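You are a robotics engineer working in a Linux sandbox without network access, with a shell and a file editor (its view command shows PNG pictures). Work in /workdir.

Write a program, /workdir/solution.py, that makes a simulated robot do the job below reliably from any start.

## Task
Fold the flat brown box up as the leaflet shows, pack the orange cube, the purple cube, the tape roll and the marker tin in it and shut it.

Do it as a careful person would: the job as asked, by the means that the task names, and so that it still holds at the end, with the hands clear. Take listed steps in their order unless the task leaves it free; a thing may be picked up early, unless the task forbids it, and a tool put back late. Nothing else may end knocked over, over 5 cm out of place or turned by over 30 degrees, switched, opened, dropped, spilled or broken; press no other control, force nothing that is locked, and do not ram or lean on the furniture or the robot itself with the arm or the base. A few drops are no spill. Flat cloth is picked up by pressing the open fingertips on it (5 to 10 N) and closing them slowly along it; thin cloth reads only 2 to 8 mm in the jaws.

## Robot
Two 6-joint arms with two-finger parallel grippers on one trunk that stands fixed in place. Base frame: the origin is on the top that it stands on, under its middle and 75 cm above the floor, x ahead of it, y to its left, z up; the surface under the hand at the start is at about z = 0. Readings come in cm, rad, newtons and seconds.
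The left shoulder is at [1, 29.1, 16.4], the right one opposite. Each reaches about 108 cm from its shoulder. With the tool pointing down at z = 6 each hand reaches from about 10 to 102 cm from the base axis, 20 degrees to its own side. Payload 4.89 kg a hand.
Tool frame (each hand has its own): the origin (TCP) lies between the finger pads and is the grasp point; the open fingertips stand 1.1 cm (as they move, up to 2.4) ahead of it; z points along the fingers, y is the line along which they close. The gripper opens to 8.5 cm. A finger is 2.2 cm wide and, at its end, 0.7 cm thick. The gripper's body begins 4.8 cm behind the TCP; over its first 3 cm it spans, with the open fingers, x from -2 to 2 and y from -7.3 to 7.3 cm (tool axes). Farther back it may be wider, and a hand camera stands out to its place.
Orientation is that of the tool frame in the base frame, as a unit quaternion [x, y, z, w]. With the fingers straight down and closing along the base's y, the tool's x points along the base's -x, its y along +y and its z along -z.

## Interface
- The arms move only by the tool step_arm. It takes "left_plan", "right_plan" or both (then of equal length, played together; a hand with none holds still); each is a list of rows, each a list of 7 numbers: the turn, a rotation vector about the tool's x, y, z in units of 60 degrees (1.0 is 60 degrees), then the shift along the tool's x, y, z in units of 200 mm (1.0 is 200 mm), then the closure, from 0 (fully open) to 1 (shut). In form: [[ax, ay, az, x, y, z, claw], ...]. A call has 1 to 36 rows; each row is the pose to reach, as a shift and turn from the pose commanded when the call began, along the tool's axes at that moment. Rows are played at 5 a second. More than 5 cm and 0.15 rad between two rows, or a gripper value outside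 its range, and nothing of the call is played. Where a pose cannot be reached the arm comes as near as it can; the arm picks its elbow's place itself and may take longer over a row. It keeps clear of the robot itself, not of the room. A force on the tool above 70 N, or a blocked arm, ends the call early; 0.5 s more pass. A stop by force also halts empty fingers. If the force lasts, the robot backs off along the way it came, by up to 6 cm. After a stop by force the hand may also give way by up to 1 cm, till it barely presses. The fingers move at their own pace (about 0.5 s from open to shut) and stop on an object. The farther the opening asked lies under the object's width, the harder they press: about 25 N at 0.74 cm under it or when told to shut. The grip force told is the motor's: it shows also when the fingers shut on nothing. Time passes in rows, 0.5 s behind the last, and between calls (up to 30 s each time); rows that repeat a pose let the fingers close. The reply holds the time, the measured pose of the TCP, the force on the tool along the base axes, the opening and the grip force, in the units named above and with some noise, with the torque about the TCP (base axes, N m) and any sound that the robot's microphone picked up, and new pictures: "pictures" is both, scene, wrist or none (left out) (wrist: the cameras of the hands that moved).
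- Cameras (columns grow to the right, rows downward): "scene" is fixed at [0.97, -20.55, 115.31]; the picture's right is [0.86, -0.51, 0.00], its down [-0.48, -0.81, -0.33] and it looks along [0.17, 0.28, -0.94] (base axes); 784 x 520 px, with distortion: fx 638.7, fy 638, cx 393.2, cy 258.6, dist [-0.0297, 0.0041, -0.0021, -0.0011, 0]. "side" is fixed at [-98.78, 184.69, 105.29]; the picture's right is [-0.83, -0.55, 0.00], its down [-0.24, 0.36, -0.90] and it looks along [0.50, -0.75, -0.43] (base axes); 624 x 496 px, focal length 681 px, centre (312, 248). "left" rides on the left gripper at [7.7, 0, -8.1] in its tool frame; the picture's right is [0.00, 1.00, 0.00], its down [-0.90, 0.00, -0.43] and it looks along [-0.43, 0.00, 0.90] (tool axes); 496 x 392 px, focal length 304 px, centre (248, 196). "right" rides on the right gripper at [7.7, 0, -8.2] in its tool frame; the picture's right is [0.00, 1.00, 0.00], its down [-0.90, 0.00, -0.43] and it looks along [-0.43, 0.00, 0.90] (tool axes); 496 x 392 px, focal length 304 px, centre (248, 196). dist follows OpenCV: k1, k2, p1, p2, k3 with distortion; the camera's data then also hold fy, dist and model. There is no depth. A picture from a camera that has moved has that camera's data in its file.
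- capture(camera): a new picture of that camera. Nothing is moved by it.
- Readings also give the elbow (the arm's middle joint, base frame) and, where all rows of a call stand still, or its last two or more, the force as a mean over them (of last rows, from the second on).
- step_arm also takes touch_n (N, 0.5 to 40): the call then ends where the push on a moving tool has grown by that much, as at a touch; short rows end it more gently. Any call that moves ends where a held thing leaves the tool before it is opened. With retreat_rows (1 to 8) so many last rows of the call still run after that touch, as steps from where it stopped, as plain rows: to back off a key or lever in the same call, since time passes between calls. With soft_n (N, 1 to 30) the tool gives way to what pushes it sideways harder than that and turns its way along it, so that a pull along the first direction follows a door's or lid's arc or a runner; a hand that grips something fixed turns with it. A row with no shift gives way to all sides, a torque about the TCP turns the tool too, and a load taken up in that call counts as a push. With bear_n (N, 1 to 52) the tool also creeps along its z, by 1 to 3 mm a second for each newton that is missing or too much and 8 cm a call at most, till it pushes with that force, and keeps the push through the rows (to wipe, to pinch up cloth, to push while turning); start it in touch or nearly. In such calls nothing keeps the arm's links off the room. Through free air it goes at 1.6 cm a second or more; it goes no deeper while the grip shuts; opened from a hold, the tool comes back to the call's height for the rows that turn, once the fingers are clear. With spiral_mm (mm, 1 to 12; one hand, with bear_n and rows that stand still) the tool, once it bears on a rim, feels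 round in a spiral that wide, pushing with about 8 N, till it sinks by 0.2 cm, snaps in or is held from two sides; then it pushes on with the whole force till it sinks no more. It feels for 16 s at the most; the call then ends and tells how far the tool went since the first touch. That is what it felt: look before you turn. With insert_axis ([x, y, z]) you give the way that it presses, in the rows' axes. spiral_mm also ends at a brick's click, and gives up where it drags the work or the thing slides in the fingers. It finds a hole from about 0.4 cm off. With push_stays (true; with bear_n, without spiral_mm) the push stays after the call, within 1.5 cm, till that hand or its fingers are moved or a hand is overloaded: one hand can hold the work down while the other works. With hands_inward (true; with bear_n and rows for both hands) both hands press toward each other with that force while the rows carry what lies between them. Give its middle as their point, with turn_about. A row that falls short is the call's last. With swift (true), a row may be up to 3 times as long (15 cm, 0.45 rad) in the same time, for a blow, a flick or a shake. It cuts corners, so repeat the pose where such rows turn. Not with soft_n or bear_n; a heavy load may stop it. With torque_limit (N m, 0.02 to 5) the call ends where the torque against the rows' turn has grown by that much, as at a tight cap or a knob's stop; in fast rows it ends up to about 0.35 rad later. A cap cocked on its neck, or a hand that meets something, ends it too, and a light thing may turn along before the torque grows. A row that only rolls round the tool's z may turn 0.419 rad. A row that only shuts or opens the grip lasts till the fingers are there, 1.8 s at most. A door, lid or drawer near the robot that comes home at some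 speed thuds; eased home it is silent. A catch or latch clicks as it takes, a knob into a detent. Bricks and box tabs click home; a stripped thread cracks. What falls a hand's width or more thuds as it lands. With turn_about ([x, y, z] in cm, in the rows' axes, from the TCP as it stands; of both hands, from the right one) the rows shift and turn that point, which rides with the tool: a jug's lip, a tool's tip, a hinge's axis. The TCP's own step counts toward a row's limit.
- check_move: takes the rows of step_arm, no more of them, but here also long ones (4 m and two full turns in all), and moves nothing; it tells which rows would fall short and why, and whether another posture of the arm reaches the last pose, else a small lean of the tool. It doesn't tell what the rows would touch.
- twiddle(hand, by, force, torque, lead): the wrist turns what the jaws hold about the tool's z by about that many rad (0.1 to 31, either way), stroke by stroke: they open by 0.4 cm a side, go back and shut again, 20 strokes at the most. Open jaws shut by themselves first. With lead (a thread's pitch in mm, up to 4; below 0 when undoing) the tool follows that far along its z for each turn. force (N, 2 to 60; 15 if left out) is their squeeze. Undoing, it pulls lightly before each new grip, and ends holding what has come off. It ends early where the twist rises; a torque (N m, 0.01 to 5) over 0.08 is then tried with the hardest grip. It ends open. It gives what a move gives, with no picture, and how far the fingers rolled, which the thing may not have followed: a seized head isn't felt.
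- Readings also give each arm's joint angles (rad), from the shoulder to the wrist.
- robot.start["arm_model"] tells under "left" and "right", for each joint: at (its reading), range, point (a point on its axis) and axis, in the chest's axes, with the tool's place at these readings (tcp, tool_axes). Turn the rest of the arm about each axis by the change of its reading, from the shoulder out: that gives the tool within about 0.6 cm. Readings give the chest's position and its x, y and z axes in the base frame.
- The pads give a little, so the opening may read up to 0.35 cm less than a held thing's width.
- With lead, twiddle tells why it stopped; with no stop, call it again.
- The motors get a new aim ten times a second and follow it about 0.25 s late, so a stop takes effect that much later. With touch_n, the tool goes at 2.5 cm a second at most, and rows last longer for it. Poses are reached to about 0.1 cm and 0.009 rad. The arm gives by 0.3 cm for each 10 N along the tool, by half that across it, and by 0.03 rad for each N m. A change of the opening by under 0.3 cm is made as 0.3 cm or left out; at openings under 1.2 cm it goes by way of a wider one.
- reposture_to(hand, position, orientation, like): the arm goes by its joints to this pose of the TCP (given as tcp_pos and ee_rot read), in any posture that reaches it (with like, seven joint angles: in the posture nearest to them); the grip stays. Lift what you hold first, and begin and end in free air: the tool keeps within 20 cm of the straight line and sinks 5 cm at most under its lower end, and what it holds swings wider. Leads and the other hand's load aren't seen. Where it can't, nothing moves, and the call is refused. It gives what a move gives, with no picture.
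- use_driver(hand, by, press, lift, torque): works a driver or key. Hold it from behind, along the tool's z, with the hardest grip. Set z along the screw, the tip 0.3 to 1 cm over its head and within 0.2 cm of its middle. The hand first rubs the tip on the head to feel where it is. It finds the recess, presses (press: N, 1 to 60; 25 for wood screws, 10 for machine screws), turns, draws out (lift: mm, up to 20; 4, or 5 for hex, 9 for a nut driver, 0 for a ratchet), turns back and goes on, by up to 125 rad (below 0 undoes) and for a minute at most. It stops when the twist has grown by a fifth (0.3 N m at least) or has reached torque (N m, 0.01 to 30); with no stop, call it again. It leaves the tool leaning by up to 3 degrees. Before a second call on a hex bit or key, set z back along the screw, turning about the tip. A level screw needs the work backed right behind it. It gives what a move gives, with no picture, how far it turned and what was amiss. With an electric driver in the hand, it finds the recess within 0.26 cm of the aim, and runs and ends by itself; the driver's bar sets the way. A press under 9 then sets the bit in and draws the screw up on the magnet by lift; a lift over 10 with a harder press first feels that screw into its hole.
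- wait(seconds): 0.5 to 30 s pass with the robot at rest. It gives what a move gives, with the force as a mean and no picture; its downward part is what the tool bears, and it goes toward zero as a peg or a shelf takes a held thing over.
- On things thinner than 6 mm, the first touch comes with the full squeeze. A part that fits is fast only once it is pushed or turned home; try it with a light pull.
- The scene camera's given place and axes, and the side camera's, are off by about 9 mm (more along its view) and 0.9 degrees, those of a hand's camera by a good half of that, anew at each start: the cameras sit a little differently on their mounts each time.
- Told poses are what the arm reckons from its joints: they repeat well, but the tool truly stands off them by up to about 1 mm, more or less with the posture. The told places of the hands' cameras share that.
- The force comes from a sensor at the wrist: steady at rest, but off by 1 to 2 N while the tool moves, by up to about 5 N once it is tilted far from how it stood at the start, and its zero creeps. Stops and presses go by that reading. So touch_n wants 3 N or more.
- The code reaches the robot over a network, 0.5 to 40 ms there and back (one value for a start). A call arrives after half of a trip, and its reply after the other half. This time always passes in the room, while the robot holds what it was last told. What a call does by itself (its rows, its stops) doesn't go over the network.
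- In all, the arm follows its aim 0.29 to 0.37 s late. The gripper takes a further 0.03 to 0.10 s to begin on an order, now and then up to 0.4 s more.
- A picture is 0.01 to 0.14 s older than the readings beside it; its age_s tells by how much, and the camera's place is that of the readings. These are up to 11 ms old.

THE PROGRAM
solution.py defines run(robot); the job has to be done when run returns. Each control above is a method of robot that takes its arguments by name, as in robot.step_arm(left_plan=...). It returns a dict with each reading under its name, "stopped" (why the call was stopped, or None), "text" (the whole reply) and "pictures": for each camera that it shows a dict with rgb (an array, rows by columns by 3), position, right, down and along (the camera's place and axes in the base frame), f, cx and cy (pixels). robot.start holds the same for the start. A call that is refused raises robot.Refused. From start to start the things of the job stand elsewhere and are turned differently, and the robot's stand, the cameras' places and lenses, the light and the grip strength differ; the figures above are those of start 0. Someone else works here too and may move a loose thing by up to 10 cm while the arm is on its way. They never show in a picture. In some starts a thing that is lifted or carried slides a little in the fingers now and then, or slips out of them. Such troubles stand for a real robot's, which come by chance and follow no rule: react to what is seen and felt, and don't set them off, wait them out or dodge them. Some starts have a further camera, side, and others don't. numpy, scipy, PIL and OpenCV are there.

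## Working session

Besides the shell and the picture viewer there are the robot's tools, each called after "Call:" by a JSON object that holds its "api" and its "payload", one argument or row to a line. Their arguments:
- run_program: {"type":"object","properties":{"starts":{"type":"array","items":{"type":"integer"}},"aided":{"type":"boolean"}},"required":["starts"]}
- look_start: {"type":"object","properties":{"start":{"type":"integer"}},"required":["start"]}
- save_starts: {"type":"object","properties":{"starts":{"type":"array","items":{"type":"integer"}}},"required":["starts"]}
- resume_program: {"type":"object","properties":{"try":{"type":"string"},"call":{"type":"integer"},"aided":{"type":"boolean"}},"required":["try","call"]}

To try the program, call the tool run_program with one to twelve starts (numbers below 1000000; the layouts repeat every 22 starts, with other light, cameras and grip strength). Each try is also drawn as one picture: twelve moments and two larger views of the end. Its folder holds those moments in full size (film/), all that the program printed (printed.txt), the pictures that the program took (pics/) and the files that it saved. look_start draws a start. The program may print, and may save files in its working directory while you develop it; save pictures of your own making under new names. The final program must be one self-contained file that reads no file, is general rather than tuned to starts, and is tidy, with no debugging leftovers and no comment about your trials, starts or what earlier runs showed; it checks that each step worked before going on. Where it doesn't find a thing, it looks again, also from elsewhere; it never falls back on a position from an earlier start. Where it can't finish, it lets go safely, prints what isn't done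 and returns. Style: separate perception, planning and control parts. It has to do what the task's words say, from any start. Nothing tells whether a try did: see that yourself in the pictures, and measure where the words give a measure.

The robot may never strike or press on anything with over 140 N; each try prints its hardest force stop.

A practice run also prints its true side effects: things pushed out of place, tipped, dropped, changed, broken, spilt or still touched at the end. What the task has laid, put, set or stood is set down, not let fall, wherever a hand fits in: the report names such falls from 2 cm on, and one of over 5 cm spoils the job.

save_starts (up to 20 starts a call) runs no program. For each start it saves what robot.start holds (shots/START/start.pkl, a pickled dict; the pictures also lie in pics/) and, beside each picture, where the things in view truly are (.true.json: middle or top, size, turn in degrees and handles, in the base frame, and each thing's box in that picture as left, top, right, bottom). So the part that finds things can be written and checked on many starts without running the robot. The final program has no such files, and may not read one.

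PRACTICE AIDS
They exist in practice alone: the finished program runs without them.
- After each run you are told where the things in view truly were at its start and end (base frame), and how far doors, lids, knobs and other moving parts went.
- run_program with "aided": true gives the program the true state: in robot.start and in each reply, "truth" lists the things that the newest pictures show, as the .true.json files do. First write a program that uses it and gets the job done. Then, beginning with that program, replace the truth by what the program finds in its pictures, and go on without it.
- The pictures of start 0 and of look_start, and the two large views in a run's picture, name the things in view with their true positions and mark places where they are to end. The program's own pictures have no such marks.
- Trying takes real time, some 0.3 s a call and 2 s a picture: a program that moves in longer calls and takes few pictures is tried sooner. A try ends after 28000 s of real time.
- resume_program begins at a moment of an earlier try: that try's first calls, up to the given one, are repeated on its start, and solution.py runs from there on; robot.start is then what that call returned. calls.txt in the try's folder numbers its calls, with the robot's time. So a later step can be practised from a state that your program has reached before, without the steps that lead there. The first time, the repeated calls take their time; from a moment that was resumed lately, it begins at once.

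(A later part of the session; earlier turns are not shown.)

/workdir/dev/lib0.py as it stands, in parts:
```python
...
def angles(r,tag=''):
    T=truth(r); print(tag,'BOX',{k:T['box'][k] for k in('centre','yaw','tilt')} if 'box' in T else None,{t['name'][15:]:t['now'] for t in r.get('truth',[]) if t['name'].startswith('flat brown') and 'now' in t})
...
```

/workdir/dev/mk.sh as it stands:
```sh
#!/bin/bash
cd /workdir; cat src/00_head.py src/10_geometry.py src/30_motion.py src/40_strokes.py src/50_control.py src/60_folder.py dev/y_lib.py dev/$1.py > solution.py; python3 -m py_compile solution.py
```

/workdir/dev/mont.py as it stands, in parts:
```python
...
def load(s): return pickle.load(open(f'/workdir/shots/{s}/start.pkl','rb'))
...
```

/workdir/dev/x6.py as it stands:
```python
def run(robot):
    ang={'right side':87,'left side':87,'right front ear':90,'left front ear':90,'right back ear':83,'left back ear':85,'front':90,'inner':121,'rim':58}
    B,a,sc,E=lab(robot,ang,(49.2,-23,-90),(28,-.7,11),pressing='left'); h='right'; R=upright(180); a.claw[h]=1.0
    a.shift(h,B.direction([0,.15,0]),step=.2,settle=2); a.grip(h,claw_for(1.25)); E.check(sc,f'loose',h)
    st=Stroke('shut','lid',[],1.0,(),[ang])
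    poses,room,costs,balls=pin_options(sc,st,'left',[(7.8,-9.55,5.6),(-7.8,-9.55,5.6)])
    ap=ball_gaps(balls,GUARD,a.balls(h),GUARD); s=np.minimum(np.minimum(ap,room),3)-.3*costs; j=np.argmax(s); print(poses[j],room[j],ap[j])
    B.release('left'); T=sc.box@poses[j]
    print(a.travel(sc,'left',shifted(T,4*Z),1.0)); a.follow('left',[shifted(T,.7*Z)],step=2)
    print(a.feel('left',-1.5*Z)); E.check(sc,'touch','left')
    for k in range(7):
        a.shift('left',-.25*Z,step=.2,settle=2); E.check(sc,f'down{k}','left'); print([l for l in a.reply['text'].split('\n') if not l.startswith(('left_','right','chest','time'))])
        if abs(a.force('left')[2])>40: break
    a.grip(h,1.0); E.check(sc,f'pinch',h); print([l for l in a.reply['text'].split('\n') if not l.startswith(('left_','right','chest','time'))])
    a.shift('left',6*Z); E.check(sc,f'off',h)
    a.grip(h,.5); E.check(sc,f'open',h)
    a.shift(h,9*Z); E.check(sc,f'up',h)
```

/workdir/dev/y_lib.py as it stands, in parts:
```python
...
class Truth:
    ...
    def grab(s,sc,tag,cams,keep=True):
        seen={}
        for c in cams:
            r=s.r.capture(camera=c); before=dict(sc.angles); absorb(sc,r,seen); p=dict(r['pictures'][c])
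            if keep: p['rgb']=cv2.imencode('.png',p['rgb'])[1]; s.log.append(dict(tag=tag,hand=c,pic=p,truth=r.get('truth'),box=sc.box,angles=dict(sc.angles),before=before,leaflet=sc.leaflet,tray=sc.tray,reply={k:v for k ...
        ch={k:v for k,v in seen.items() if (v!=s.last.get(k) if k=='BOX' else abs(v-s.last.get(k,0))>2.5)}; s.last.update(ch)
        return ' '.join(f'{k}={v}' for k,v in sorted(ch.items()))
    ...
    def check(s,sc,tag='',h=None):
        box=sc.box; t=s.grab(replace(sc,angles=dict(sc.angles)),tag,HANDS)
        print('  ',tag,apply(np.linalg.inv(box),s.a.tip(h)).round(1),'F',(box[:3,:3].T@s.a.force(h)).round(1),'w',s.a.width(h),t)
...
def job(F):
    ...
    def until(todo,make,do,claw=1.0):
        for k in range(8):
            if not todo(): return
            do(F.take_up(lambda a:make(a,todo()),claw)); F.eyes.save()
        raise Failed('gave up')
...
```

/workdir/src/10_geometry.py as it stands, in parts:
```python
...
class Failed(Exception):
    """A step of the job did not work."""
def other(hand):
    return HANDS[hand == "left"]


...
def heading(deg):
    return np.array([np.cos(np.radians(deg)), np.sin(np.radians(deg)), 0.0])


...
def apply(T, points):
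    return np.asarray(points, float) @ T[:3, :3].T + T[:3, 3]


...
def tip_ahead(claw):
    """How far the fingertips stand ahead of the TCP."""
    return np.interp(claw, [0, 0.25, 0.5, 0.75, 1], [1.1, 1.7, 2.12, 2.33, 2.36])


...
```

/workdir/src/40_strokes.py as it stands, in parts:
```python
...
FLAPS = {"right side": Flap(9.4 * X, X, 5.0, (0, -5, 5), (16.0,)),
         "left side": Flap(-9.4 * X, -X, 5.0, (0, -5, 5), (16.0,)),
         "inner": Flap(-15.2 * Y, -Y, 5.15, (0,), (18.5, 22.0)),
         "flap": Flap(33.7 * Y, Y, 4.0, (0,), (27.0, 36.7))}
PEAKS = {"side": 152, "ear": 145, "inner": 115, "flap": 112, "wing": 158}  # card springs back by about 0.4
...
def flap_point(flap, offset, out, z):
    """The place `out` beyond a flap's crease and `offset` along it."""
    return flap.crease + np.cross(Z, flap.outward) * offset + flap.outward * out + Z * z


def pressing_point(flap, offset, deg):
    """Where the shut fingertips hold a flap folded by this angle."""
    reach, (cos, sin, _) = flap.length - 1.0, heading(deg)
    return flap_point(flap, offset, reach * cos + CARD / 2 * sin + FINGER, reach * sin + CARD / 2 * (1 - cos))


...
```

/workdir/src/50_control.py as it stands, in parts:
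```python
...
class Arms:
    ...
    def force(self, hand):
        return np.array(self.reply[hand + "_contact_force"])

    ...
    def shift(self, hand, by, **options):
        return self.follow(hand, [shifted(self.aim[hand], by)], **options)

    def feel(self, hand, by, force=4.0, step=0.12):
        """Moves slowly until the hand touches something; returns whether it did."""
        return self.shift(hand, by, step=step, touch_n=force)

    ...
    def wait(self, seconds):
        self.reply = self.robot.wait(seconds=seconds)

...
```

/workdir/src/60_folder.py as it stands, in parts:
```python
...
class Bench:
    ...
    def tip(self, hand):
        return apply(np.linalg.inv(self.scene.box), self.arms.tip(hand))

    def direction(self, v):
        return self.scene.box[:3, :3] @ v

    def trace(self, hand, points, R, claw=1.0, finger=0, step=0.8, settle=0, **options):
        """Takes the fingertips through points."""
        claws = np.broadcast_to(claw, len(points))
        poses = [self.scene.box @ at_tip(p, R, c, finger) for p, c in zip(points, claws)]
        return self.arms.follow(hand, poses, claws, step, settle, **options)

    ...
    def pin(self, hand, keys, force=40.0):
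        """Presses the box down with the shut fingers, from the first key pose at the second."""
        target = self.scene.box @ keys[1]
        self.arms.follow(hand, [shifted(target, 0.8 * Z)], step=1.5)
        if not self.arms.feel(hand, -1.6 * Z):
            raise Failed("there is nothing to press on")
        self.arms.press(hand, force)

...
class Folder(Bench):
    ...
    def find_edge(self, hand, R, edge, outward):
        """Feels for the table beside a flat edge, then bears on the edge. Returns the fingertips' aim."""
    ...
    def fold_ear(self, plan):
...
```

```bash
cd /workdir; cat src/60_folder.py
```

```text
# ======================================================================================
# Control: getting the hands and the box into place
# ======================================================================================
PARKING = np.array([[pan, lift, elbow, lift + elbow, np.pi / 2, 0.0] for pan in np.arange(-1.8, 1.1, 0.2)
                    for lift, elbow in ((-0.3, 1.75), (-0.5, 1.7), (0.1, 1.3))])


class Bench:
    """The two hands at the box. Points and orientations are given in the box's frame."""

    def __init__(self, arms, scene, eyes):
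        self.arms, self.scene, self.eyes = arms, scene, eyes

    def tip(self, hand):
        return apply(np.linalg.inv(self.scene.box), self.arms.tip(hand))

    def direction(self, v):
        return self.scene.box[:3, :3] @ v

    def trace(self, hand, points, R, claw=1.0, finger=0, step=0.8, settle=0, **options):
        """Takes the fingertips through points."""
        claws = np.broadcast_to(claw, len(points))
        poses = [self.scene.box @ at_tip(p, R, c, finger) for p, c in zip(points, claws)]
        return self.arms.follow(hand, poses, claws, step, settle, **options)

    def release(self, hand):
        if self.arms.pressing[hand]:
            self.arms.withdraw(hand, 7 * Z)

    def step_aside(self, hand, busy, places=()):
        """Parks a hand clear of `busy`, the balls of the other arm's coming poses, and of the box's coming places."""
        arms = self.arms
        self.release(hand)
        parking = np.vstack([arms.joints(hand), PARKING])
        parking[:, 5] = np.clip(parking[0, 5], -2.0, 2.0)
        balls = balls_of(hand, parking, arms.claw[hand])
        rooms = [ball_gaps(balls, GUARD, each, GUARD) for each in [*np.reshape(busy, (-1, len(RADII), 3)), arms.balls(other(hand))]]
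        rooms += [clearance(replace(self.scene, box=box), hand, parking, arms.claw[hand]) for box in [self.scene.box, *places]]
        room, effort = np.min(rooms, 0), np.abs(parking - parking[0])[:, :3].sum(1)
        for i in np.argsort(effort - 2 * np.minimum(room, 4))[:6]:
            if room[i] > 0 and (i == 0 or arms.travel(self.scene, hand, parking[i], arms.claw[hand])):
                return
        raise Failed(f"the {hand} arm has no free way to step aside")

    def bring(self, hand, goal, claw, later=()):
        """Takes a hand to a pose in the base frame. The other arm makes room for it, and for `later` poses."""
        arms = self.arms
        self.release(hand)
        busy = balls_of(hand, joints_for(hand, np.array([goal, *later])), claw)
        crowded = ball_gaps(busy, GUARD, arms.balls(other(hand)), GUARD).min() < 1.0
        if not crowded and arms.travel(self.scene, hand, goal, claw):
            return
        self.step_aside(other(hand), busy)
        if not arms.travel(self.scene, hand, goal, claw):
            self.step_aside(other(hand), balls_of(hand, joint_line(arms.joints(hand), joints_for(hand, goal), 0.3), claw))
            self.reach(hand, goal, claw)

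    def reach(self, hand, goal, claw=1.0):
        """Takes a hand to a pose in the base frame while the other stays where it is."""
        if not self.arms.travel(self.scene, hand, goal, claw):
            raise Failed(f"the {hand} hand has no free way to its work")

    def bring_both(self, plan, claw):
        goals = {plan.hand: (self.scene.box @ plan.work[0], claw), other(plan.hand): (self.scene.box @ plan.helps[0][0], 1.0)}
        apart = lambda hand: ball_gaps(balls_of(hand, joints_for(hand, goals[hand][0]), 1.0), GUARD, self.arms.balls(other(hand)), GUARD)
        for first in sorted(HANDS, key=apart, reverse=True):
            self.bring(first, *goals[first])
            if self.arms.travel(self.scene, other(first), *goals[other(first)]):
                return
        raise Failed("the hands have no free way to their work")

    def view(self, points, distances):
        """Takes one hand's camera to where it has a good view of the points; returns that hand."""
        arms = self.arms
        for hand in HANDS:
            self.release(hand)
        for attempt in range(3):
            views = [view for hand in HANDS for view in plan_views(
                self.scene, hand, arms.joints(hand), arms.claw[hand], arms.balls(other(hand)), points, distances)[:3]]
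            for merit, hand, goal in sorted(views, key=lambda view: -view[0]):
                if (merit > 0.5 or attempt == 2) and arms.travel(self.scene, hand, goal, arms.claw[hand]):
                    return hand
            nearest = sorted(HANDS, key=lambda hand: np.linalg.norm((arms.tip(hand) - points.mean(0))[:2]))[attempt == 0]
            self.step_aside(nearest, [np.linspace(points.mean(0), points.mean(0) + 60 * Z, len(RADII))])
        raise Failed("no hand gets a view")

    def inspect(self, *panels):
        """Looks at the box, above all at these panels, and updates where it lies and how it is folded."""
        angles = self.scene.angles
        points = [box_points(angles)[::6]]
        points += [apply(panel_frame(name, angles), edge_points(PANELS[name].outline, 1.5, 0)) for name in panels]
        hand = self.view(apply(self.scene.box, np.concatenate(points)), (34, 42, 50))
        self.eyes.find_box(self.scene, [hand], panels)

    def pin(self, hand, keys, force=40.0):
        """Presses the box down with the shut fingers, from the first key pose at the second."""
        target = self.scene.box @ keys[1]
        self.arms.follow(hand, [shifted(target, 0.8 * Z)], step=1.5)
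        if not self.arms.feel(hand, -1.6 * Z):
            raise Failed("there is nothing to press on")
        self.arms.press(hand, force)

    def slide(self, way):
        """Slides the box along a way, as far as one grip takes it."""
        arms, scene = self.arms, self.scene
        hand, keys, count, claw = plan_slide(scene, way)
        if hand is None:
            raise Failed("no hand can slide the box")
        poses = way[:count] @ keys[1]
        self.step_aside(other(hand), balls_of(hand, joints_for(hand, poses[::3]), claw), way[:count:3])
        self.bring(hand, scene.box @ keys[0], claw)
        if not self.eyes.confirm_box(scene, [hand]):
            return
        if claw:
            arms.follow(hand, [scene.box @ keys[1]], step=1.5)
            arms.follow(hand, [arms.aim[hand]] * 3, [claw_for(1.4), claw_for(0.9), 1.0], settle=1)
            if arms.width(hand) < 0.12:
                arms.withdraw(hand, 7 * Z)
                raise Failed("the wall is not between the fingers")
            arms.follow(hand, poses[2::2].tolist() + [poses[-1]], step=2.5, settle=1)
            arms.grip(hand, claw)
        else:
            self.drag(hand, way[:count], keys[1])
        scene.box = way[count - 1]
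        arms.withdraw(hand, 7 * Z)

    def drag(self, hand, way, grip):
        """Drags the flat blank by friction; the fingers slip a little, so they go farther than it should."""
        arms = self.arms
        arms.follow(hand, [shifted(self.scene.box @ grip, 0.8 * Z)], step=1.5)
        if not arms.feel(hand, -1.6 * Z):
            raise Failed("there is nothing to press on")
        arms.shift(hand, -0.45 * Z, settle=2)
        sunk = (arms.aim[hand] - way[0] @ grip)[2, 3] * Z
        arms.follow(hand, shifted(way[1:] @ grip, sunk), step=1.5, settle=2)

    def take_up(self, strokes_for, claw=1.0):
        """Slides the box to where one of the strokes has room and brings both hands there. Returns the plan."""
        scene, goal = self.scene, None
        for _ in range(12):
            strokes, table = strokes_for(scene.angles), Table(scene)
            plans = [plan_stroke(scene, stroke) for stroke in strokes if table.room_at(scene.box[None], stroke.points)[0] > 0]
            plan = max(filter(None, plans), key=lambda plan: plan.score, default=None)
            if plan is None or plan.score < 1.0:
                table.explore()
                if goal is None or not np.isfinite(table.effort[goal[1]]):
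                    goal = table.best_of(strokes)
                if plan is None or plan.room < 0.2 or plan.score < goal[2].score - 0.5:
                    print('  move to', table.place(goal[1])[:2, 3], yaw_of(table.place(goal[1])).round(), 'for', goal[2].stroke.name, round(goal[2].room, 1))
                    self.slide(table.way_to(goal[1]))
                    self.inspect()
                    continue
            print('plan', plan.stroke.name, plan.hand, round(plan.room, 1), round(plan.score, 1), 'off', plan.offset, 'z', plan.work[0][:3, 2].round(1), 't', round(self.arms.reply['time_s']))
            self.bring_both(plan, claw)
            if self.eyes.confirm_box(scene, HANDS):
                return plan
            self.inspect()
        raise Failed("the box does not come to a place with room to work")


# ======================================================================================
# Control: the folds
# ======================================================================================
class Folder(Bench):
    """Carries out the planned strokes."""

    def find_edge(self, hand, R, edge, outward):
        """Feels for the table beside a flat edge, then bears on the edge. Returns the fingertips' aim."""
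        arms, inward = self.arms, self.direction(-outward)
        self.trace(hand, [edge + 1.5 * outward + 0.6 * Z], R, step=2.0, settle=1)
        if not arms.feel(hand, -1.2 * Z) or self.tip(hand)[2] > 0.24:
            raise Failed("the card's edge is not where it was seen")
        beyond = lambda: (self.tip(hand) - edge) @ outward
        arms.feel(hand, 1.6 * inward, 6.0)
        while beyond() > -0.3 and self.tip(hand)[2] < 0.26:
            arms.shift(hand, 0.12 * inward, settle=2)
            if -arms.force(hand) @ inward - 0.6 * max(arms.force(hand)[2], 0) > 9.0:
                print('   edge', self.tip(hand).round(2), arms.force(hand))
                return apply(np.linalg.inv(self.scene.box) @ arms.aim[hand], [0, 0, tip_ahead(1.0)])
        raise Failed("the card's edge is not where it was seen")

    def fold_flap(self, plan, hold):
        """Bears on a flap's edge, so that friction takes it along, folds it over and holds it while the crease sets."""
        hand, name, R = plan.hand, plan.stroke.name, plan.work[0][:3, :3]
        flap, peak = FLAPS[name], PEAKS[name.split()[-1]]
        self.pin(other(hand), plan.helps[0])
        edge = self.find_edge(hand, R, flap_point(flap, plan.offset, flap.length, 0), flap.outward)
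        radius = flap.length - 0.45
        arc = [edge + radius * (flap.outward * (cos - 1) + Z * sin) for cos, sin, _ in map(heading, range(0, 101, 5))]
        point = lambda deg: pressing_point(flap, plan.offset, deg)
        self.trace(hand, arc + [point(deg) for deg in np.linspace(100, peak, 7)], R)
        self.arms.wait(hold)
        self.eyes.check(self.scene, 'peak', hand)
        clear = flap_point(flap, plan.offset, 4.0 if name == "inner" else 3.0, flap.length - 1.0)
        self.trace(hand, [point(deg) for deg in (peak - 20, 100)] + [clear, clear + 5 * Z], R, step=1.5)

    def fold_ear(self, plan):
        hand, name, R = plan.hand, plan.stroke.name, plan.work[0][:3, :3]
        self.pin(other(hand), plan.helps[0])
        path = ear_path(name, self.scene.angles, R, 16)
        self.trace(hand, path[:1], R, step=2.0)
        self.trace(hand, path[1:], R)
        self.arms.wait(2.5)
        self.eyes.check(self.scene, 'peak', hand)
        self.trace(hand, [*path[-2:7:-1], path[8] + 7 * Z], R, step=1.5)

    def pull_up_front(self, plan):
        """Takes the raised inner wall between the fingers and pulls the front wall up by it."""
        hand, R = plan.hand, plan.work[0][:3, :3]
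        self.trace(hand, [(0, -16.2, 9), (0, -16.2, 2.3)], R, 0.25, step=2.0)
        self.trace(hand, [(0, -15.55, 2.3)], R, 1.0, step=0.15, settle=2)
        self.eyes.check(self.scene, 'pinched', hand)
        if self.arms.width(hand) < 0.12:
            raise Failed("the inner wall is not between the fingers")
        arc = [(0, -9.9 - 5.65 * cos, 2.3 + 5.65 * sin) for cos, sin, _ in map(heading, np.linspace(0, 91, 14))]
        self.trace(hand, arc, R)
        self.arms.wait(2.0)
        self.trace(hand, [(0, -11.0, 7.8), (0, -12.5, 8), (0, -12.5, 13)], R, [1.0, 0.1, 0.1], step=1.0)

    def roll_inner(self, plan):
        """Pushes the inner wall over the ears, pinches it to the front wall and presses its tabs home."""
        arms, hand, helper, x, R = self.arms, plan.hand, other(plan.hand), plan.offset, plan.work[0][:3, :3]
        self.pin(helper, plan.helps[0])
        self.trace(hand, [(x, -17, 7.5)], R, step=2.0)
        arc = [(x, -10.2 + 3.4 * sin - 0.5 * cos, 5.6 + 3.0 * cos + 0.3 * sin) for cos, sin, _ in map(heading, range(15, 96, 10))]
        self.trace(hand, [(x, -12, 8), (x, -10.7, 8.4), *arc], R)
        self.eyes.check(self.scene, 'arc', hand)
        inside, wide = int(np.sign(R[1, 1])), claw_for(5.0)
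        self.trace(hand, [(x, -6.2, 6.3)] * 8, R, np.linspace(1, wide, 8), inside)
        self.trace(hand, [(x, -5.6, 4.0), (x, -5.6, 2.0)], R, wide, inside, step=0.4)
        self.eyes.check(self.scene, 'down', hand)
        pinch = lambda widths: self.trace(hand, [(x, -10.1 + max(w, 0.95) / 2, 2.0) for w in widths], R,
                                          [claw_for(w) for w in widths], step=0.2, settle=3)
        pinch((3.5, 2.5, 1.8))
        self.eyes.check(self.scene, 'pinch', hand)
        self.release(helper)
        for width in (1.3, 1.0, 0.7, 0.0):
            pinch((width,))
        self.eyes.check(self.scene, 'pinched', hand)
        self.scene.angles.update(front=90, rim=90, inner=90)
        self.reach(helper, self.scene.box @ plan.helps[1][0])
        self.pin(helper, shifted(plan.helps[1], 0.3 * Z), 46.0)
        for _ in range(3):
            for width in (1.3, 1.0, 0.0):
                arms.grip(hand, claw_for(width))
            self.eyes.check(self.scene, 'ratchet', helper)
        arms.grip(hand, claw_for(3.0))
        self.release(helper)
        arms.withdraw(hand, 9 * Z)

    def ride(self, plan):
        """Bears on the bent flap with one finger and so swings the lid upright; the other finger is then behind it."""
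        hand, R, start = plan.hand, plan.work[0][:3, :3], self.scene.angles["back"] + self.scene.angles["lid"]
        lead, claw = -int(np.sign(R[1, 1])), claw_for(2.8)
        points = [riding_point(deg) + plan.offset * X for deg in np.linspace(start, 90, int(90 - start) // 3 + 2)]
        self.arms.follow(hand, [self.scene.box @ plan.work[1]], step=2.0)
        self.trace(hand, points[:1], R, claw, lead, step=0.4)
        self.eyes.check(self.scene, 'on', hand)
        self.trace(hand, points[1:], R, claw, lead, step=1.5)
        self.eyes.check(self.scene, 'ridden', hand)

    def swing_lid(self, plan):
        self.pin(other(plan.hand), plan.helps[0], 25.0)
        self.ride(plan)
        self.arms.wait(4.0)
        R = plan.work[0][:3, :3]
        back = [riding_point(deg) for deg in (80, 70, 60, 50)]
        self.trace(plan.hand, back + [back[-1] + [0, 3, 2], back[-1] + [0, 3, 7]], R, claw_for(2.8), -int(np.sign(R[1, 1])), step=1.5)

    def raise_back(self, plan):
        """Squeezes the flap to the upright lid, which folds it, and stands the back wall up by this hold."""
        arms, hand, x, R = self.arms, plan.hand, plan.offset, plan.work[0][:3, :3]
        self.pin(other(hand), plan.helps[0], 25.0)
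        self.ride(plan)
        self.trace(hand, [riding_point(90) + [x, -0.2, -1]], R, claw_for(2.8), -int(np.sign(R[1, 1])), step=0.3)
        for width, y, z in ((2.4, 14.25, 16.8), (1.6, 14.65, 16), (1.1, 14.6, 16)):
            self.trace(hand, [(x, y, z)], R, claw_for(width), step=0.25, settle=1)
        self.trace(hand, [(x, 14.8, 16)], R, claw_for(1.0), step=0.25, settle=1)
        for _ in range(3):
            arms.grip(hand, 1.0)
            print('   grip', arms.width(hand), arms.squeeze(hand))
            if arms.squeeze(hand) > 12:
                break
            arms.grip(hand, claw_for(1.3))
        if not 0.45 < arms.width(hand) < 1.0:
            raise Failed("the lid is not between the fingers")
        hold = lambda backs: arms.follow(hand, [self.scene.box @ holding_pose(R, x, back) for back in backs], step=0.7)
        hold(range(4, 83, 6))
        arms.wait(8.0)
        self.eyes.check(self.scene, 'back up', hand)
        hold(np.linspace(78, BACK_HELD, 3))
        if arms.width(hand) < 0.45:
            raise Failed("the lid slipped out of the fingers")
        self.scene.angles.update(back=BACK_HELD, lid=90 - BACK_HELD, flap=172)
        self.release(other(hand))

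    def fold_wing(self, holder, keys, name):
        """Folds a wing of the held lid. The holding hand turns against the push, which twists the lid in its grip."""
        arms, hand, sign, R = self.arms, other(holder), SIGN[name.split()[0]], keys[0][:3, :3]
        path, held = wing_path(sign, R, 26, self.tip(holder)), arms.aim[holder]
        self.reach(hand, self.scene.box @ keys[0])
        self.trace(hand, path[:1], R, step=1.5)
        twists = np.interp(np.linspace(0, 1, len(path)), [0.1, 0.35, 0.5, 0.8], [0, 10, 10, 0])
        rows = [(self.scene.box @ at_tip(point, R), 1.0) for point in path]
        partner = [(hinge(arms.tip(holder), Z, -sign * deg) @ held, 1.0) for deg in twists]
        for i, j in ((0, 7), (7, 10), (10, 13), (13, 17), (17, 26)):
            arms.play(hand, rows[i:j], partner[i:j])
            self.eyes.check(replace(self.scene, angles=dict(self.scene.angles)), 'wing', hand); print('      ', arms.width(holder), arms.reply[holder + '_wrist_torque'])
        arms.wait(5.0)
        self.trace(hand, [*path[-2:12:-1], path[13] + [3 * sign, -3, 2]], R, step=1.5)
        self.scene.angles[name] = 87

    def let_go_of_lid(self, plan):
        arms, hand = self.arms, plan.hand
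        arms.shift(hand, -0.8 * Z, step=0.3)
        arms.grip(hand, claw_for(3.0))
        arms.withdraw(hand, 6 * Z)
        self.scene.angles.update(back=42, lid=18, flap=104)

    def shut(self, plan):
        """Pushes the lid up and over from behind, and presses it in."""
        arms, hand, x, R, angles = self.arms, plan.hand, plan.offset, plan.work[0][:3, :3], self.scene.angles
        self.pin(other(hand), plan.helps[0], 20.0)
        arms.follow(hand, [self.scene.box @ plan.work[1]], step=2.0)
        way = lambda backs, lids: [shutting_point(R, x, back, lid) for back, lid in zip(backs, lids)]
        self.trace(hand, way(np.linspace(angles["back"], 62, 4), np.linspace(angles["lid"], 33, 4)), R, step=1.5)
        jammed = self.trace(hand, way(np.linspace(62, 90, 8), np.linspace(33, 55, 8)), R, touch_n=12)
        self.eyes.check(self.scene, 'half', hand)
        self.release(other(hand))
        arms.shift(other(hand), self.direction([0, -8, 3]))
        if jammed or self.trace(hand, way([90] * 8, np.linspace(55, 91, 8)), R, touch_n=12):
            raise Failed("the lid is caught")
        arms.wait(4.0)
        self.eyes.check(self.scene, 'shut', hand)
        arms.withdraw(hand, 7 * Z)
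```

```bash
cd /workdir; ls runs | tail -5; ls runs/067_start0 runs/067_start11; head -60 runs/067_start0/printed.txt; echo; head -40 runs/067_start11/printed.txt; ls dev old old/src1
```

```text
064_start11
065_start11
066_start11
067_start0
067_start11
runs/067_start0:
calls.txt
film
film.png
log.pkl
pics
printed.txt
solution.py

runs/067_start11:
calls.txt
film
film.png
log.pkl
pics
printed.txt
solution.py
plan right side right 3.0 2.4 off -5 z [ 0.  0. -1.] t 59
   edge [14.99 -5.    0.13] [ 8.8  5.1 -0.6]
   peak [ 6.6 -5.   2.2] F [-0.6  0.4  0.5] w 0.0 BOX=(12.3, 21.8, 0.2, 17.0, 0)
   look BOX=(12.4, 21.9, 0.2, 17.0, 0)
plan right side right 3.0 2.4 off -5 z [ 0.  0. -1.] t 107
   edge [14.97 -5.01  0.09] [10.6  2.7  0.6]
   peak [ 6.6 -5.   2.1] F [0.8 0.1 0.5] w 0.0 BOX=(12.4, 21.8, 0.2, 18.0, 0) Rside=10.2
   look BOX=(12.5, 21.8, 0.2, 18.0, 0)
plan right side right 3.0 2.4 off -5 z [ 0.  0. -1.] t 150
   edge [15.53 -5.01  0.15] [11.3  3.7  1.5]
   peak [ 6.6 -4.9  2.2] F [0.8 0.4 0.4] w 0.0 BOX=(12.6, 21.7, 0.2, 18.0, 0)
plan right side right 3.0 2.4 off -5 z [ 0.  0. -1.] t 192
   edge [15.6  -5.05  0.08] [10.   1.9  1.2]
   peak [ 6.5 -4.9  2.1] F [ 0.2  0.7 -0.5] w 0.0 BOX=(12.7, 21.6, 0.2, 18.0, 0)
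   look BOX=(12.7, 21.7, 0.2, 18.0, 0)
plan right side right 3.0 2.4 off -5 z [ 0.  0. -1.] t 233
   edge [15.6  -4.99  0.19] [11.1  3.8  0.6]
   peak [ 6.5 -5.   2.2] F [ 0.2  0.3 -0.1] w 0.0 BOX=(12.8, 21.6, 0.2, 18.0, 0)
plan right side right 3.0 2.4 off -5 z [ 0.  0. -1.] t 276
   edge [15.66 -5.05  0.18] [10.8  3.8  1.2]
   peak [ 6.6 -5.   2.1] F [-0.3  0.5  0.1] w 0.0 BOX=(12.9, 21.5, 0.2, 18.0, 0)
   look BOX=(13.0, 21.6, 0.2, 18.0, 0)
plan right side right 3.0 2.4 off -5 z [ 0.  0. -1.] t 319
   edge [15.58 -5.05  0.15] [11.   4.3  1.9]
   peak [ 6.6 -4.9  2.1] F [ 0.2  0.2 -0.1] w 0.0 BOX=(13.0, 21.5, 0.2, 18.0, 0) Rside=17.0
   look BOX=(13.1, 21.5, 0.2, 19.0, 0)
plan right side right 3.0 2.4 off -5 z [ 0.  0. -1.] t 362
   edge [15.37 -5.    0.28] [13.6  3.9  3.6]
   peak [ 6.7 -4.9  2.6] F [ 1.   0.5 10.6] w 0.0 BOX=(13.1, 21.4, 0.2, 19.0, 0) RBE=-18.3 RFE=-18.4 Rside=142.8
   look BOX=(13.1, 21.5, 0.2, 19.0, 0) RBE=-5.6 RFE=-5.7 Rside=83.5
real 474.8194034099579
Traceback (most recent call last):
  File "solution.py", line 1433, in run
    F.inspect(); job(F)
                 ~~~^^^
  File "solution.py", line 1406, in job
    until(lambda:[n for n in ('right side','left side') if A[n]<70],lambda a,t:[flap_stroke(n,a) for n in t],side)
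    ~~~~~^^^^^^^^^^^^^^^^^^^^^^^^^^^^^^^^^^^^^^^^^^^^^^^^^^^^^^^^^^^^^^^^^^^^^^^^^^^^^^^^^^^^^^^^^^^^^^^^^^^^^^^^^
  File "solution.py", line 1404, in until
    raise Failed('gave up')
<run_path>.Failed: gave up

plan right side left 3.0 2.4 off 5 z [ 0.  0. -1.] t 57
   edge [14.89  5.02  0.07] [ 9.1  2.  -0.3]
   peak [6.5 5.  2.2] F [ 0.6 -0.4  0.6] w 0.0 Rside=3.5
   look BOX=(9.7, -22.1, 0.2, 10.0, 0)
plan right side left 3.0 2.4 off 5 z [ 0.  0. -1.] t 102
   edge [14.85  5.03  0.11] [11.1  2.8  2.1]
   peak [6.6 4.9 2.6] F [ 2.6  0.4 10.9] w 0.0 BOX=(9.7, -22.1, 0.1, 10.0, 0) RBE=-20.3 RFE=-20.4 Rside=143.5
   look BOX=(9.7, -22.1, 0.2, 10.0, 0) RBE=-7.0 RFE=-7.0 Rside=83.8
  move to [ 17. -17.] -20.0 for left side 2.7
real 129.5194127559662
Traceback (most recent call last):
  File "solution.py", line 1433, in run
    F.inspect(); job(F)
                 ~~~^^^
  File "solution.py", line 1406, in job
    until(lambda:[n for n in ('right side','left side') if A[n]<70],lambda a,t:[flap_stroke(n,a) for n in t],side)
    ~~~~~^^^^^^^^^^^^^^^^^^^^^^^^^^^^^^^^^^^^^^^^^^^^^^^^^^^^^^^^^^^^^^^^^^^^^^^^^^^^^^^^^^^^^^^^^^^^^^^^^^^^^^^^^
  File "solution.py", line 1403, in until
    do(F.take_up(lambda a:make(a,todo()),claw)); F.eyes.save()
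       ~~~~~~~~~^^^^^^^^^^^^^^^^^^^^^^^^^^^^^^
  File "solution.py", line 1171, in take_up
    self.slide(table.way_to(goal[1]))
    ~~~~~~~~~~^^^^^^^^^^^^^^^^^^^^^^^
  File "solution.py", line 1141, in slide
    arms.follow(hand, poses[2::2].tolist() + [poses[-1]], step=2.5, settle=1)
    ~~~~~~~~~~~^^^^^^^^^^^^^^^^^^^^^^^^^^^^^^^^^^^^^^^^^^^^^^^^^^^^^^^^^^^^^^
  File "solution.py", line 972, in follow
    rows += self.bridge(*rows[-1], *target, step)
            ~~~~~~~~~~~^^^^^^^^^^^^^^^^^^^^^^^^^^
  File "solution.py", line 963, in bridge
    distance, angle = gap(start, goal)
                      ~~~^^^^^^^^^^^^^
  File "solution.py", line 96, in gap
    cos = (np.trace(A[:3, :3].T @ B[:3, :3]) - 1) / 2
                                  ~^^^^^^^^
TypeError: list indices must be integers or slices, not tuple
dev:
f2.py
feas.py
feas2.py
guard.py
kin.py
layouts.py
lib0.py
m.py
mk.sh
mont.py
ortho.py
t1.py
t10.py
t11.py
t12.py
t13.py
t14.py
t15.py
t2.py
t3.py
t4.py
t5.py
t6.py
t7.py
t8.py
t9.py
x1.py
x10.py
x11.py
x12.py
x13.py
x14.py
x15.py
x16.py
x17.py
x18.py
x19.py
x2.py
x20.py
x21.py
x3.py
x4.py
x5.py
x6.py
x7.py
x8.py
x9.py
x_lib.py
y_lib.py
z1.py

old:
src1

old/src1:
00_head.py
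10_geometry.py
30_motion.py
40_strokes.py
50_control.py
60_folder.py
```

```bash
cd /workdir; grep -n -A32 "def find_edge" old/src1/60_folder.py | head -90; grep -h -B0 -A3 "edge" runs/0[3-6]*/printed.txt | grep -i "edge" | head -40
```

```text
76:    def find_edge(self, hand, R, edge, outward):
77-        """Feels for the table beside a flat edge, then bears on the edge. Returns the fingertips' aim."""
78-        arms, inward = self.arms, self.direction(-outward)
79-        self.trace(hand, [edge + 1.5 * outward + 0.5 * Z], R, step=2.0, settle=1)
80-        if not arms.feel(hand, -1.0 * Z) or self.tip(hand)[2] > 0.22:
81-            raise Failed("the card's edge is not where it was seen")
82-        beyond = lambda: (self.tip(hand) - edge) @ outward
83-        arms.feel(hand, 1.6 * inward, 6.0)
84-        while beyond() > -0.3 and self.tip(hand)[2] < 0.24:
85-            arms.shift(hand, 0.12 * inward, settle=2)
86-            print('  ', self.tip(hand).round(2), arms.force(hand))
87-            if -arms.force(hand) @ inward - 0.6 * max(arms.force(hand)[2], 0) > 7.0:
88-                return apply(np.linalg.inv(self.scene.box) @ arms.aim[hand], [0, 0, tip_ahead(1.0)])
89-        raise Failed("the card's edge is not where it was seen")
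90-
91-    def lift_flap(self, hand, way, name):
92-        """Bears on a flap's edge, so that friction takes it along, and swings it up past upright."""
93-        flap = FLAPS[name]
94-        edge = self.find_edge(hand, way.turn, flap_point(flap, way.offset, flap.length, 0), flap.outward)
95-        print('edge', edge.round(2), self.tip(hand).round(2))
96-        radius = flap.length - 0.45
97-        arc = [edge + radius * (flap.outward * (cos - 1) + Z * sin) for cos, sin, _ in map(heading, range(0, 101, 5))]
98-        self.trace(hand, arc, way.turn)
99-        self.eyes.check(self.scene, 'lifted', hand)
100-
101-    def fold_flap(self, hand, way, name, peak, hold):
102-        """Folds a raised flap on to `peak` and holds it there, since card sets while it is held."""
103-        flap = FLAPS[name]
104-        point = lambda deg: pressing_point(flap, way.offset, deg)
105-        self.trace(hand, [point(deg) for deg in np.linspace(100, peak, 7)], way.turn)
106-        self.arms.wait(hold)
107-        self.eyes.check(self.scene, 'peak', hand)
108-        clear = flap_point(flap, way.offset, 4.0 if name == "inner" else 3.0, flap.length - 1.0)
edge [  0.  -16.3   0.6] F [ 0.7 -2.4  0. ] w 0.0 inner=107.6
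edge [  0.  -16.6   0.3] F [0.1 0.3 1.6] w 0.0 inner=103.7 rim=9.8
edge [  0.1 -17.3   0.1] F [ 0.4  0.  -0.7] w 0.0
edge [  0.1 -16.8   0.2] F [-0.3 -1.5  0.1] w 0.0 BOX=(27.9, 0.0, 0.1, 11.0, 0)
    edge = self.find_edge(hand, way.turn, flap_point(flap, way.offset, flap.length, 0), flap.outward)
  File "solution.py", line 833, in find_edge
    raise Failed("the card's edge is not where it was seen")
<run_path>.Failed: the card's edge is not where it was seen
    edge = self.find_edge(hand, way.turn, flap_point(flap, way.offset, flap.length, 0), flap.outward)
  File "solution.py", line 843, in find_edge
    raise Failed("the card's edge is not where it was seen")
<run_path>.Failed: the card's edge is not where it was seen
edge [13.53 21.97  0.1 ] [13.82 22.    0.07]
edge [-13.2   25.05   0.06] [-13.49  25.05   0.05]
edge [ 4.01 38.18  0.05] [ 3.98 38.43  0.03]
   edge [14.99 -5.    0.13] [ 8.8  5.1 -0.6]
   edge [14.97 -5.01  0.09] [10.6  2.7  0.6]
   edge [15.53 -5.01  0.15] [11.3  3.7  1.5]
   edge [15.6  -5.05  0.08] [10.   1.9  1.2]
   edge [15.6  -4.99  0.19] [11.1  3.8  0.6]
   edge [15.66 -5.05  0.18] [10.8  3.8  1.2]
   edge [15.58 -5.05  0.15] [11.   4.3  1.9]
   edge [15.37 -5.    0.28] [13.6  3.9  3.6]
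   edge [14.89  5.02  0.07] [ 9.1  2.  -0.3]
   edge [14.85  5.03  0.11] [11.1  2.8  2.1]
```

```bash
cd /workdir; sed -n 1,75p runs/067_start0/calls.txt | cut -c1-220
```

```text
1 1.4 s step_arm
2 2.9 s step_arm
3 8.7 s step_arm
4 10.4 s step_arm
5 10.4 s capture
6 16.2 s step_arm
7 17.9 s step_arm
8 18.0 s capture
9 21.8 s step_arm
10 21.8 s capture
11 27.4 s step_arm
12 29.1 s step_arm
13 29.1 s capture
14 34.9 s step_arm
15 36.6 s step_arm
16 36.7 s capture
17 42.5 s step_arm
18 44.2 s step_arm
19 44.2 s capture
20 48.2 s step_arm
21 48.2 s capture
22 53.8 s step_arm
23 55.6 s step_arm
24 55.6 s capture
25 58.6 s step_arm
26 58.6 s capture
27 64.4 s step_arm
28 69.2 s step_arm
29 69.2 s capture
30 69.2 s capture
31 71.0 s step_arm
32 73.2 s step_arm
33 76.0 s step_arm
34 77.7 s step_arm
35 80.1 s step_arm
36 83.0 s step_arm
37 84.4 s step_arm
38 85.7 s step_arm
39 87.1 s step_arm
40 93.4 s step_arm
41 100.0 s wait
42 100.0 s capture
43 100.0 s capture
44 102.6 s step_arm
45 104.3 s step_arm
46 106.7 s step_arm
47 106.8 s capture
48 108.3 s step_arm
49 110.9 s step_arm
50 110.9 s capture
51 111.0 s capture
52 112.7 s step_arm
53 114.8 s step_arm
54 117.6 s step_arm
55 119.3 s step_arm
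56 121.7 s step_arm
57 124.6 s step_arm
58 125.9 s step_arm
59 127.3 s step_arm
60 128.6 s step_arm
61 129.9 s step_arm
62 136.3 s step_arm
63 142.8 s wait
64 142.9 s capture
65 142.9 s capture
66 145.5 s step_arm
67 147.2 s step_arm
68 149.6 s step_arm
69 149.6 s capture
70 151.2 s step_arm
71 153.8 s step_arm
72 153.8 s capture
73 153.8 s capture
74 155.6 s step_arm
75 157.9 s step_arm
```

```bash
cd /workdir; cat > dev/rd.py <<'E'
import pickle,sys,numpy as np
L=pickle.load(open(sys.argv[1],'rb'))
for i,e in enumerate(L):
    print(i,e['tag'],e['hand'],round(e['reply']['time_s']),{k:v for k,v in e['angles'].items() if abs(v)>0.4}, e['box'][:2,3])
E
python3 dev/rd.py runs/067_start0/log.pkl | cut -c1-200; ls runs/067_start0/film
```

```text
00_0s.png
01_22s.png
02_48s.png
03_71s.png
04_100s.png
05_119s.png
06_154s.png
07_185s.png
08_233s.png
09_276s.png
10_348s.png
11_407s.pngTraceback (most recent call last):
  File "/workdir/dev/rd.py", line 4, in <module>
    print(i,e['tag'],e['hand'],round(e['reply']['time_s']),{k:v for k,v in e['angles'].items() if abs(v)>0.4}, e['box'][:2,3])
                                     ~~~~~~~~~~^^^^^^^^^^
KeyError: 'time_s'
```

```bash
cd /workdir; cat > dev/rd.py <<'E'
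import pickle,sys,numpy as np
L=pickle.load(open(sys.argv[1],'rb'))
print(L[0]['reply'].keys(), L[0]['pic'].keys())
for i,e in enumerate(L):
    print(i,e['tag'],e['hand'],{k:v for k,v in e['angles'].items() if abs(v)>0.4}, e['box'][:2,3])
E
python3 dev/rd.py runs/067_start0/log.pkl | cut -c1-200; ls runs/067_start0/pics | head -8
```

```text
dict_keys(['stopped', 'taken']) dict_keys(['position', 'right', 'down', 'along', 'f', 'cx', 'cy', 'age_s', 'rgb'])
0 survey left {} [12.2 22. ]
1 survey left {} [12.2 22. ]
2 survey left {} [12.2 22. ]
3 survey left {} [12.2 22. ]
4 survey right {} [12.2 22. ]
5 survey right {} [12.2 22. ]
6 survey right {} [12.2 22. ]
7 survey right {} [12.2 22. ]
8 look  left {} [12.2 22. ]
9 confirm left {} [12.2 22. ]
10 confirm right {} [12.2 22. ]
11 peak left {} [12.3 21.8]
12 peak right {} [12.3 21.8]
13 look right side left {} [12.4 21.9]
14 confirm left {} [12.4 21.9]
15 confirm right {} [12.4 21.9]
16 peak left {'right side': 10.2} [12.4 21.8]
17 peak right {'right side': 10.2} [12.4 21.8]
18 look right side left {'right side': 10.2} [12.5 21.8]
19 confirm left {'right side': 10.2} [12.5 21.8]
20 confirm right {'right side': 10.2} [12.5 21.8]
21 peak left {'right side': 10.9} [12.6 21.7]
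22 peak right {'right side': 10.9} [12.6 21.7]
23 look right side left {'right side': 10.9} [12.6 21.7]
24 confirm left {'right side': 10.9} [12.6 21.7]
25 confirm right {'right side': 10.9} [12.6 21.7]
26 peak left {'right side': 11.3} [12.7 21.6]
27 peak right {'right side': 11.3} [12.7 21.6]
28 look right side left {'right side': 11.3} [12.7 21.7]
29 confirm left {'right side': 11.3} [12.7 21.7]
30 confirm right {'right side': 11.3} [12.7 21.7]
31 peak left {'right side': 10.6} [12.8 21.6]
32 peak right {'right side': 10.6} [12.8 21.6]
33 look right side left {'right side': 10.6} [12.8 21.6]
34 confirm left {'right side': 10.6} [12.8 21.6]
35 confirm right {'right side': 10.6} [12.8 21.6]
36 peak left {'right side': 12.7} [12.9 21.5]
37 peak right {'right side': 12.7} [12.9 21.5]
38 look right side left {'right side': 12.7} [13.  21.6]
39 confirm left {'right side': 12.7} [13.  21.6]
40 confirm right {'right side': 12.7} [13.  21.6]
41 peak left {'right side': 17.0} [13.  21.5]
42 peak right {'right side': 17.0} [13.  21.5]
43 look right side left {'right side': 17.0} [13.1 21.5]
44 confirm left {'right side': 17.0} [13.1 21.5]
45 confirm right {'right side': 17.0} [13.1 21.5]
46 peak left {'right side': 142.8, 'right front ear': -18.3, 'right back ear': -18.3} [13.1 21.4]
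47 peak right {'right side': 142.8, 'right front ear': -18.4, 'right back ear': -18.3} [13.1 21.4]
48 look right side left {'right side': 83.5, 'right front ear': -5.7, 'right back ear': -5.6} [13.1 21.5]
000_left.json
000_left.png
000_right.json
000_right.png
000_scene.json
000_scene.png
000_side.json
000_side.png
```

```bash
cd /workdir; python3 - <<'E'
import re
p='src/60_folder.py'; s=open(p).read()
a=s.index('    def find_edge('); b=s.index('    def fold_ear(')
s=s[:a]+'''    def find_edge(self, hand, R, edge, outward):
        """Feels for the table beside a flap's edge, then bears on the edge. Returns the fingertips' aim."""
        arms, inward = self.arms, self.direction(-outward)
        self.trace(hand, [edge * [1, 1, 0] + 1.6 * outward + 0.6 * Z], R, step=2.0, settle=3)
        zero = arms.force(hand)
        if not arms.feel(hand, -1.2 * Z) or self.tip(hand)[2] > 0.26:
            raise Failed("the card's edge is not where it was seen")
        if edge[2] > 0.3:
            arms.shift(hand, (edge[2] - 0.25) * Z)
        arms.feel(hand, 1.7 * inward, 6.0)
        arms.shift(hand, 0.1 * inward - 0.03 * Z, settle=2)
        while (self.tip(hand) - edge) @ outward > -0.3:
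            push = arms.force(hand) - zero
            missing = 14.5 + push @ inward + 0.6 * max(push[2], 0)
            print('   edge', self.tip(hand).round(2), (self.scene.box[:3, :3].T @ push).round(1))
            if missing < 1.0:
                return apply(np.linalg.inv(self.scene.box) @ arms.aim[hand], [0, 0, tip_ahead(1.0)])
            arms.shift(hand, min(0.025 * missing + 0.03, 0.2) * inward, settle=2)
        raise Failed("the card's edge is not where it was seen")

    def fold_flap(self, plan, hold):
        """Bears on a flap's edge, so that friction takes it along, folds it over and holds it while the crease sets."""
        hand, name, R = plan.hand, plan.stroke.name, plan.work[0][:3, :3]
        flap, peak, start = FLAPS[name], PEAKS[name.split()[-1]], max(self.scene.angles[name], 0.0)
        self.pin(other(hand), plan.helps[0], 50.0)
        edge = self.find_edge(hand, R, flap_point(flap, plan.offset, *flap.length * heading(start)[:2]), flap.outward)
        swept = [(flap.length - 0.45) * (heading(deg) - heading(start)) for deg in np.arange(start, 101, 5)]
        point = lambda deg: pressing_point(flap, plan.offset, deg)
        self.trace(hand, [edge + out * flap.outward + up * Z for out, up, _ in swept]
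                   + [point(deg) for deg in np.linspace(100, peak, 7)], R)
        self.arms.wait(hold)
        self.eyes.check(self.scene, 'peak', hand)
        clear = flap_point(flap, plan.offset, 4.0 if name == "inner" else 3.0, flap.length - 1.0)
        self.trace(hand, [point(deg) for deg in (peak - 20, 100)] + [clear, clear + 5 * Z], R, step=1.5)

'''+s[b:]
s=s.replace("poses[2::2].tolist() + [poses[-1]]","[*poses[2::2], poses[-1]]")
open(p,'w').write(s)
p='dev/y_lib.py'; s=open(p).read()
s=s.replace("reply={k:v for k,v in r.items() if k not in('pictures','text','truth')}","reply={k:v for k,v in s.a.reply.items() if k not in('pictures','text','truth','arm_model')}")
s=s.replace("for k in range(8):","for k in range(7):")
open(p,'w').write(s)
E
dev/mk.sh z1; echo ok
```

```text
ok
```

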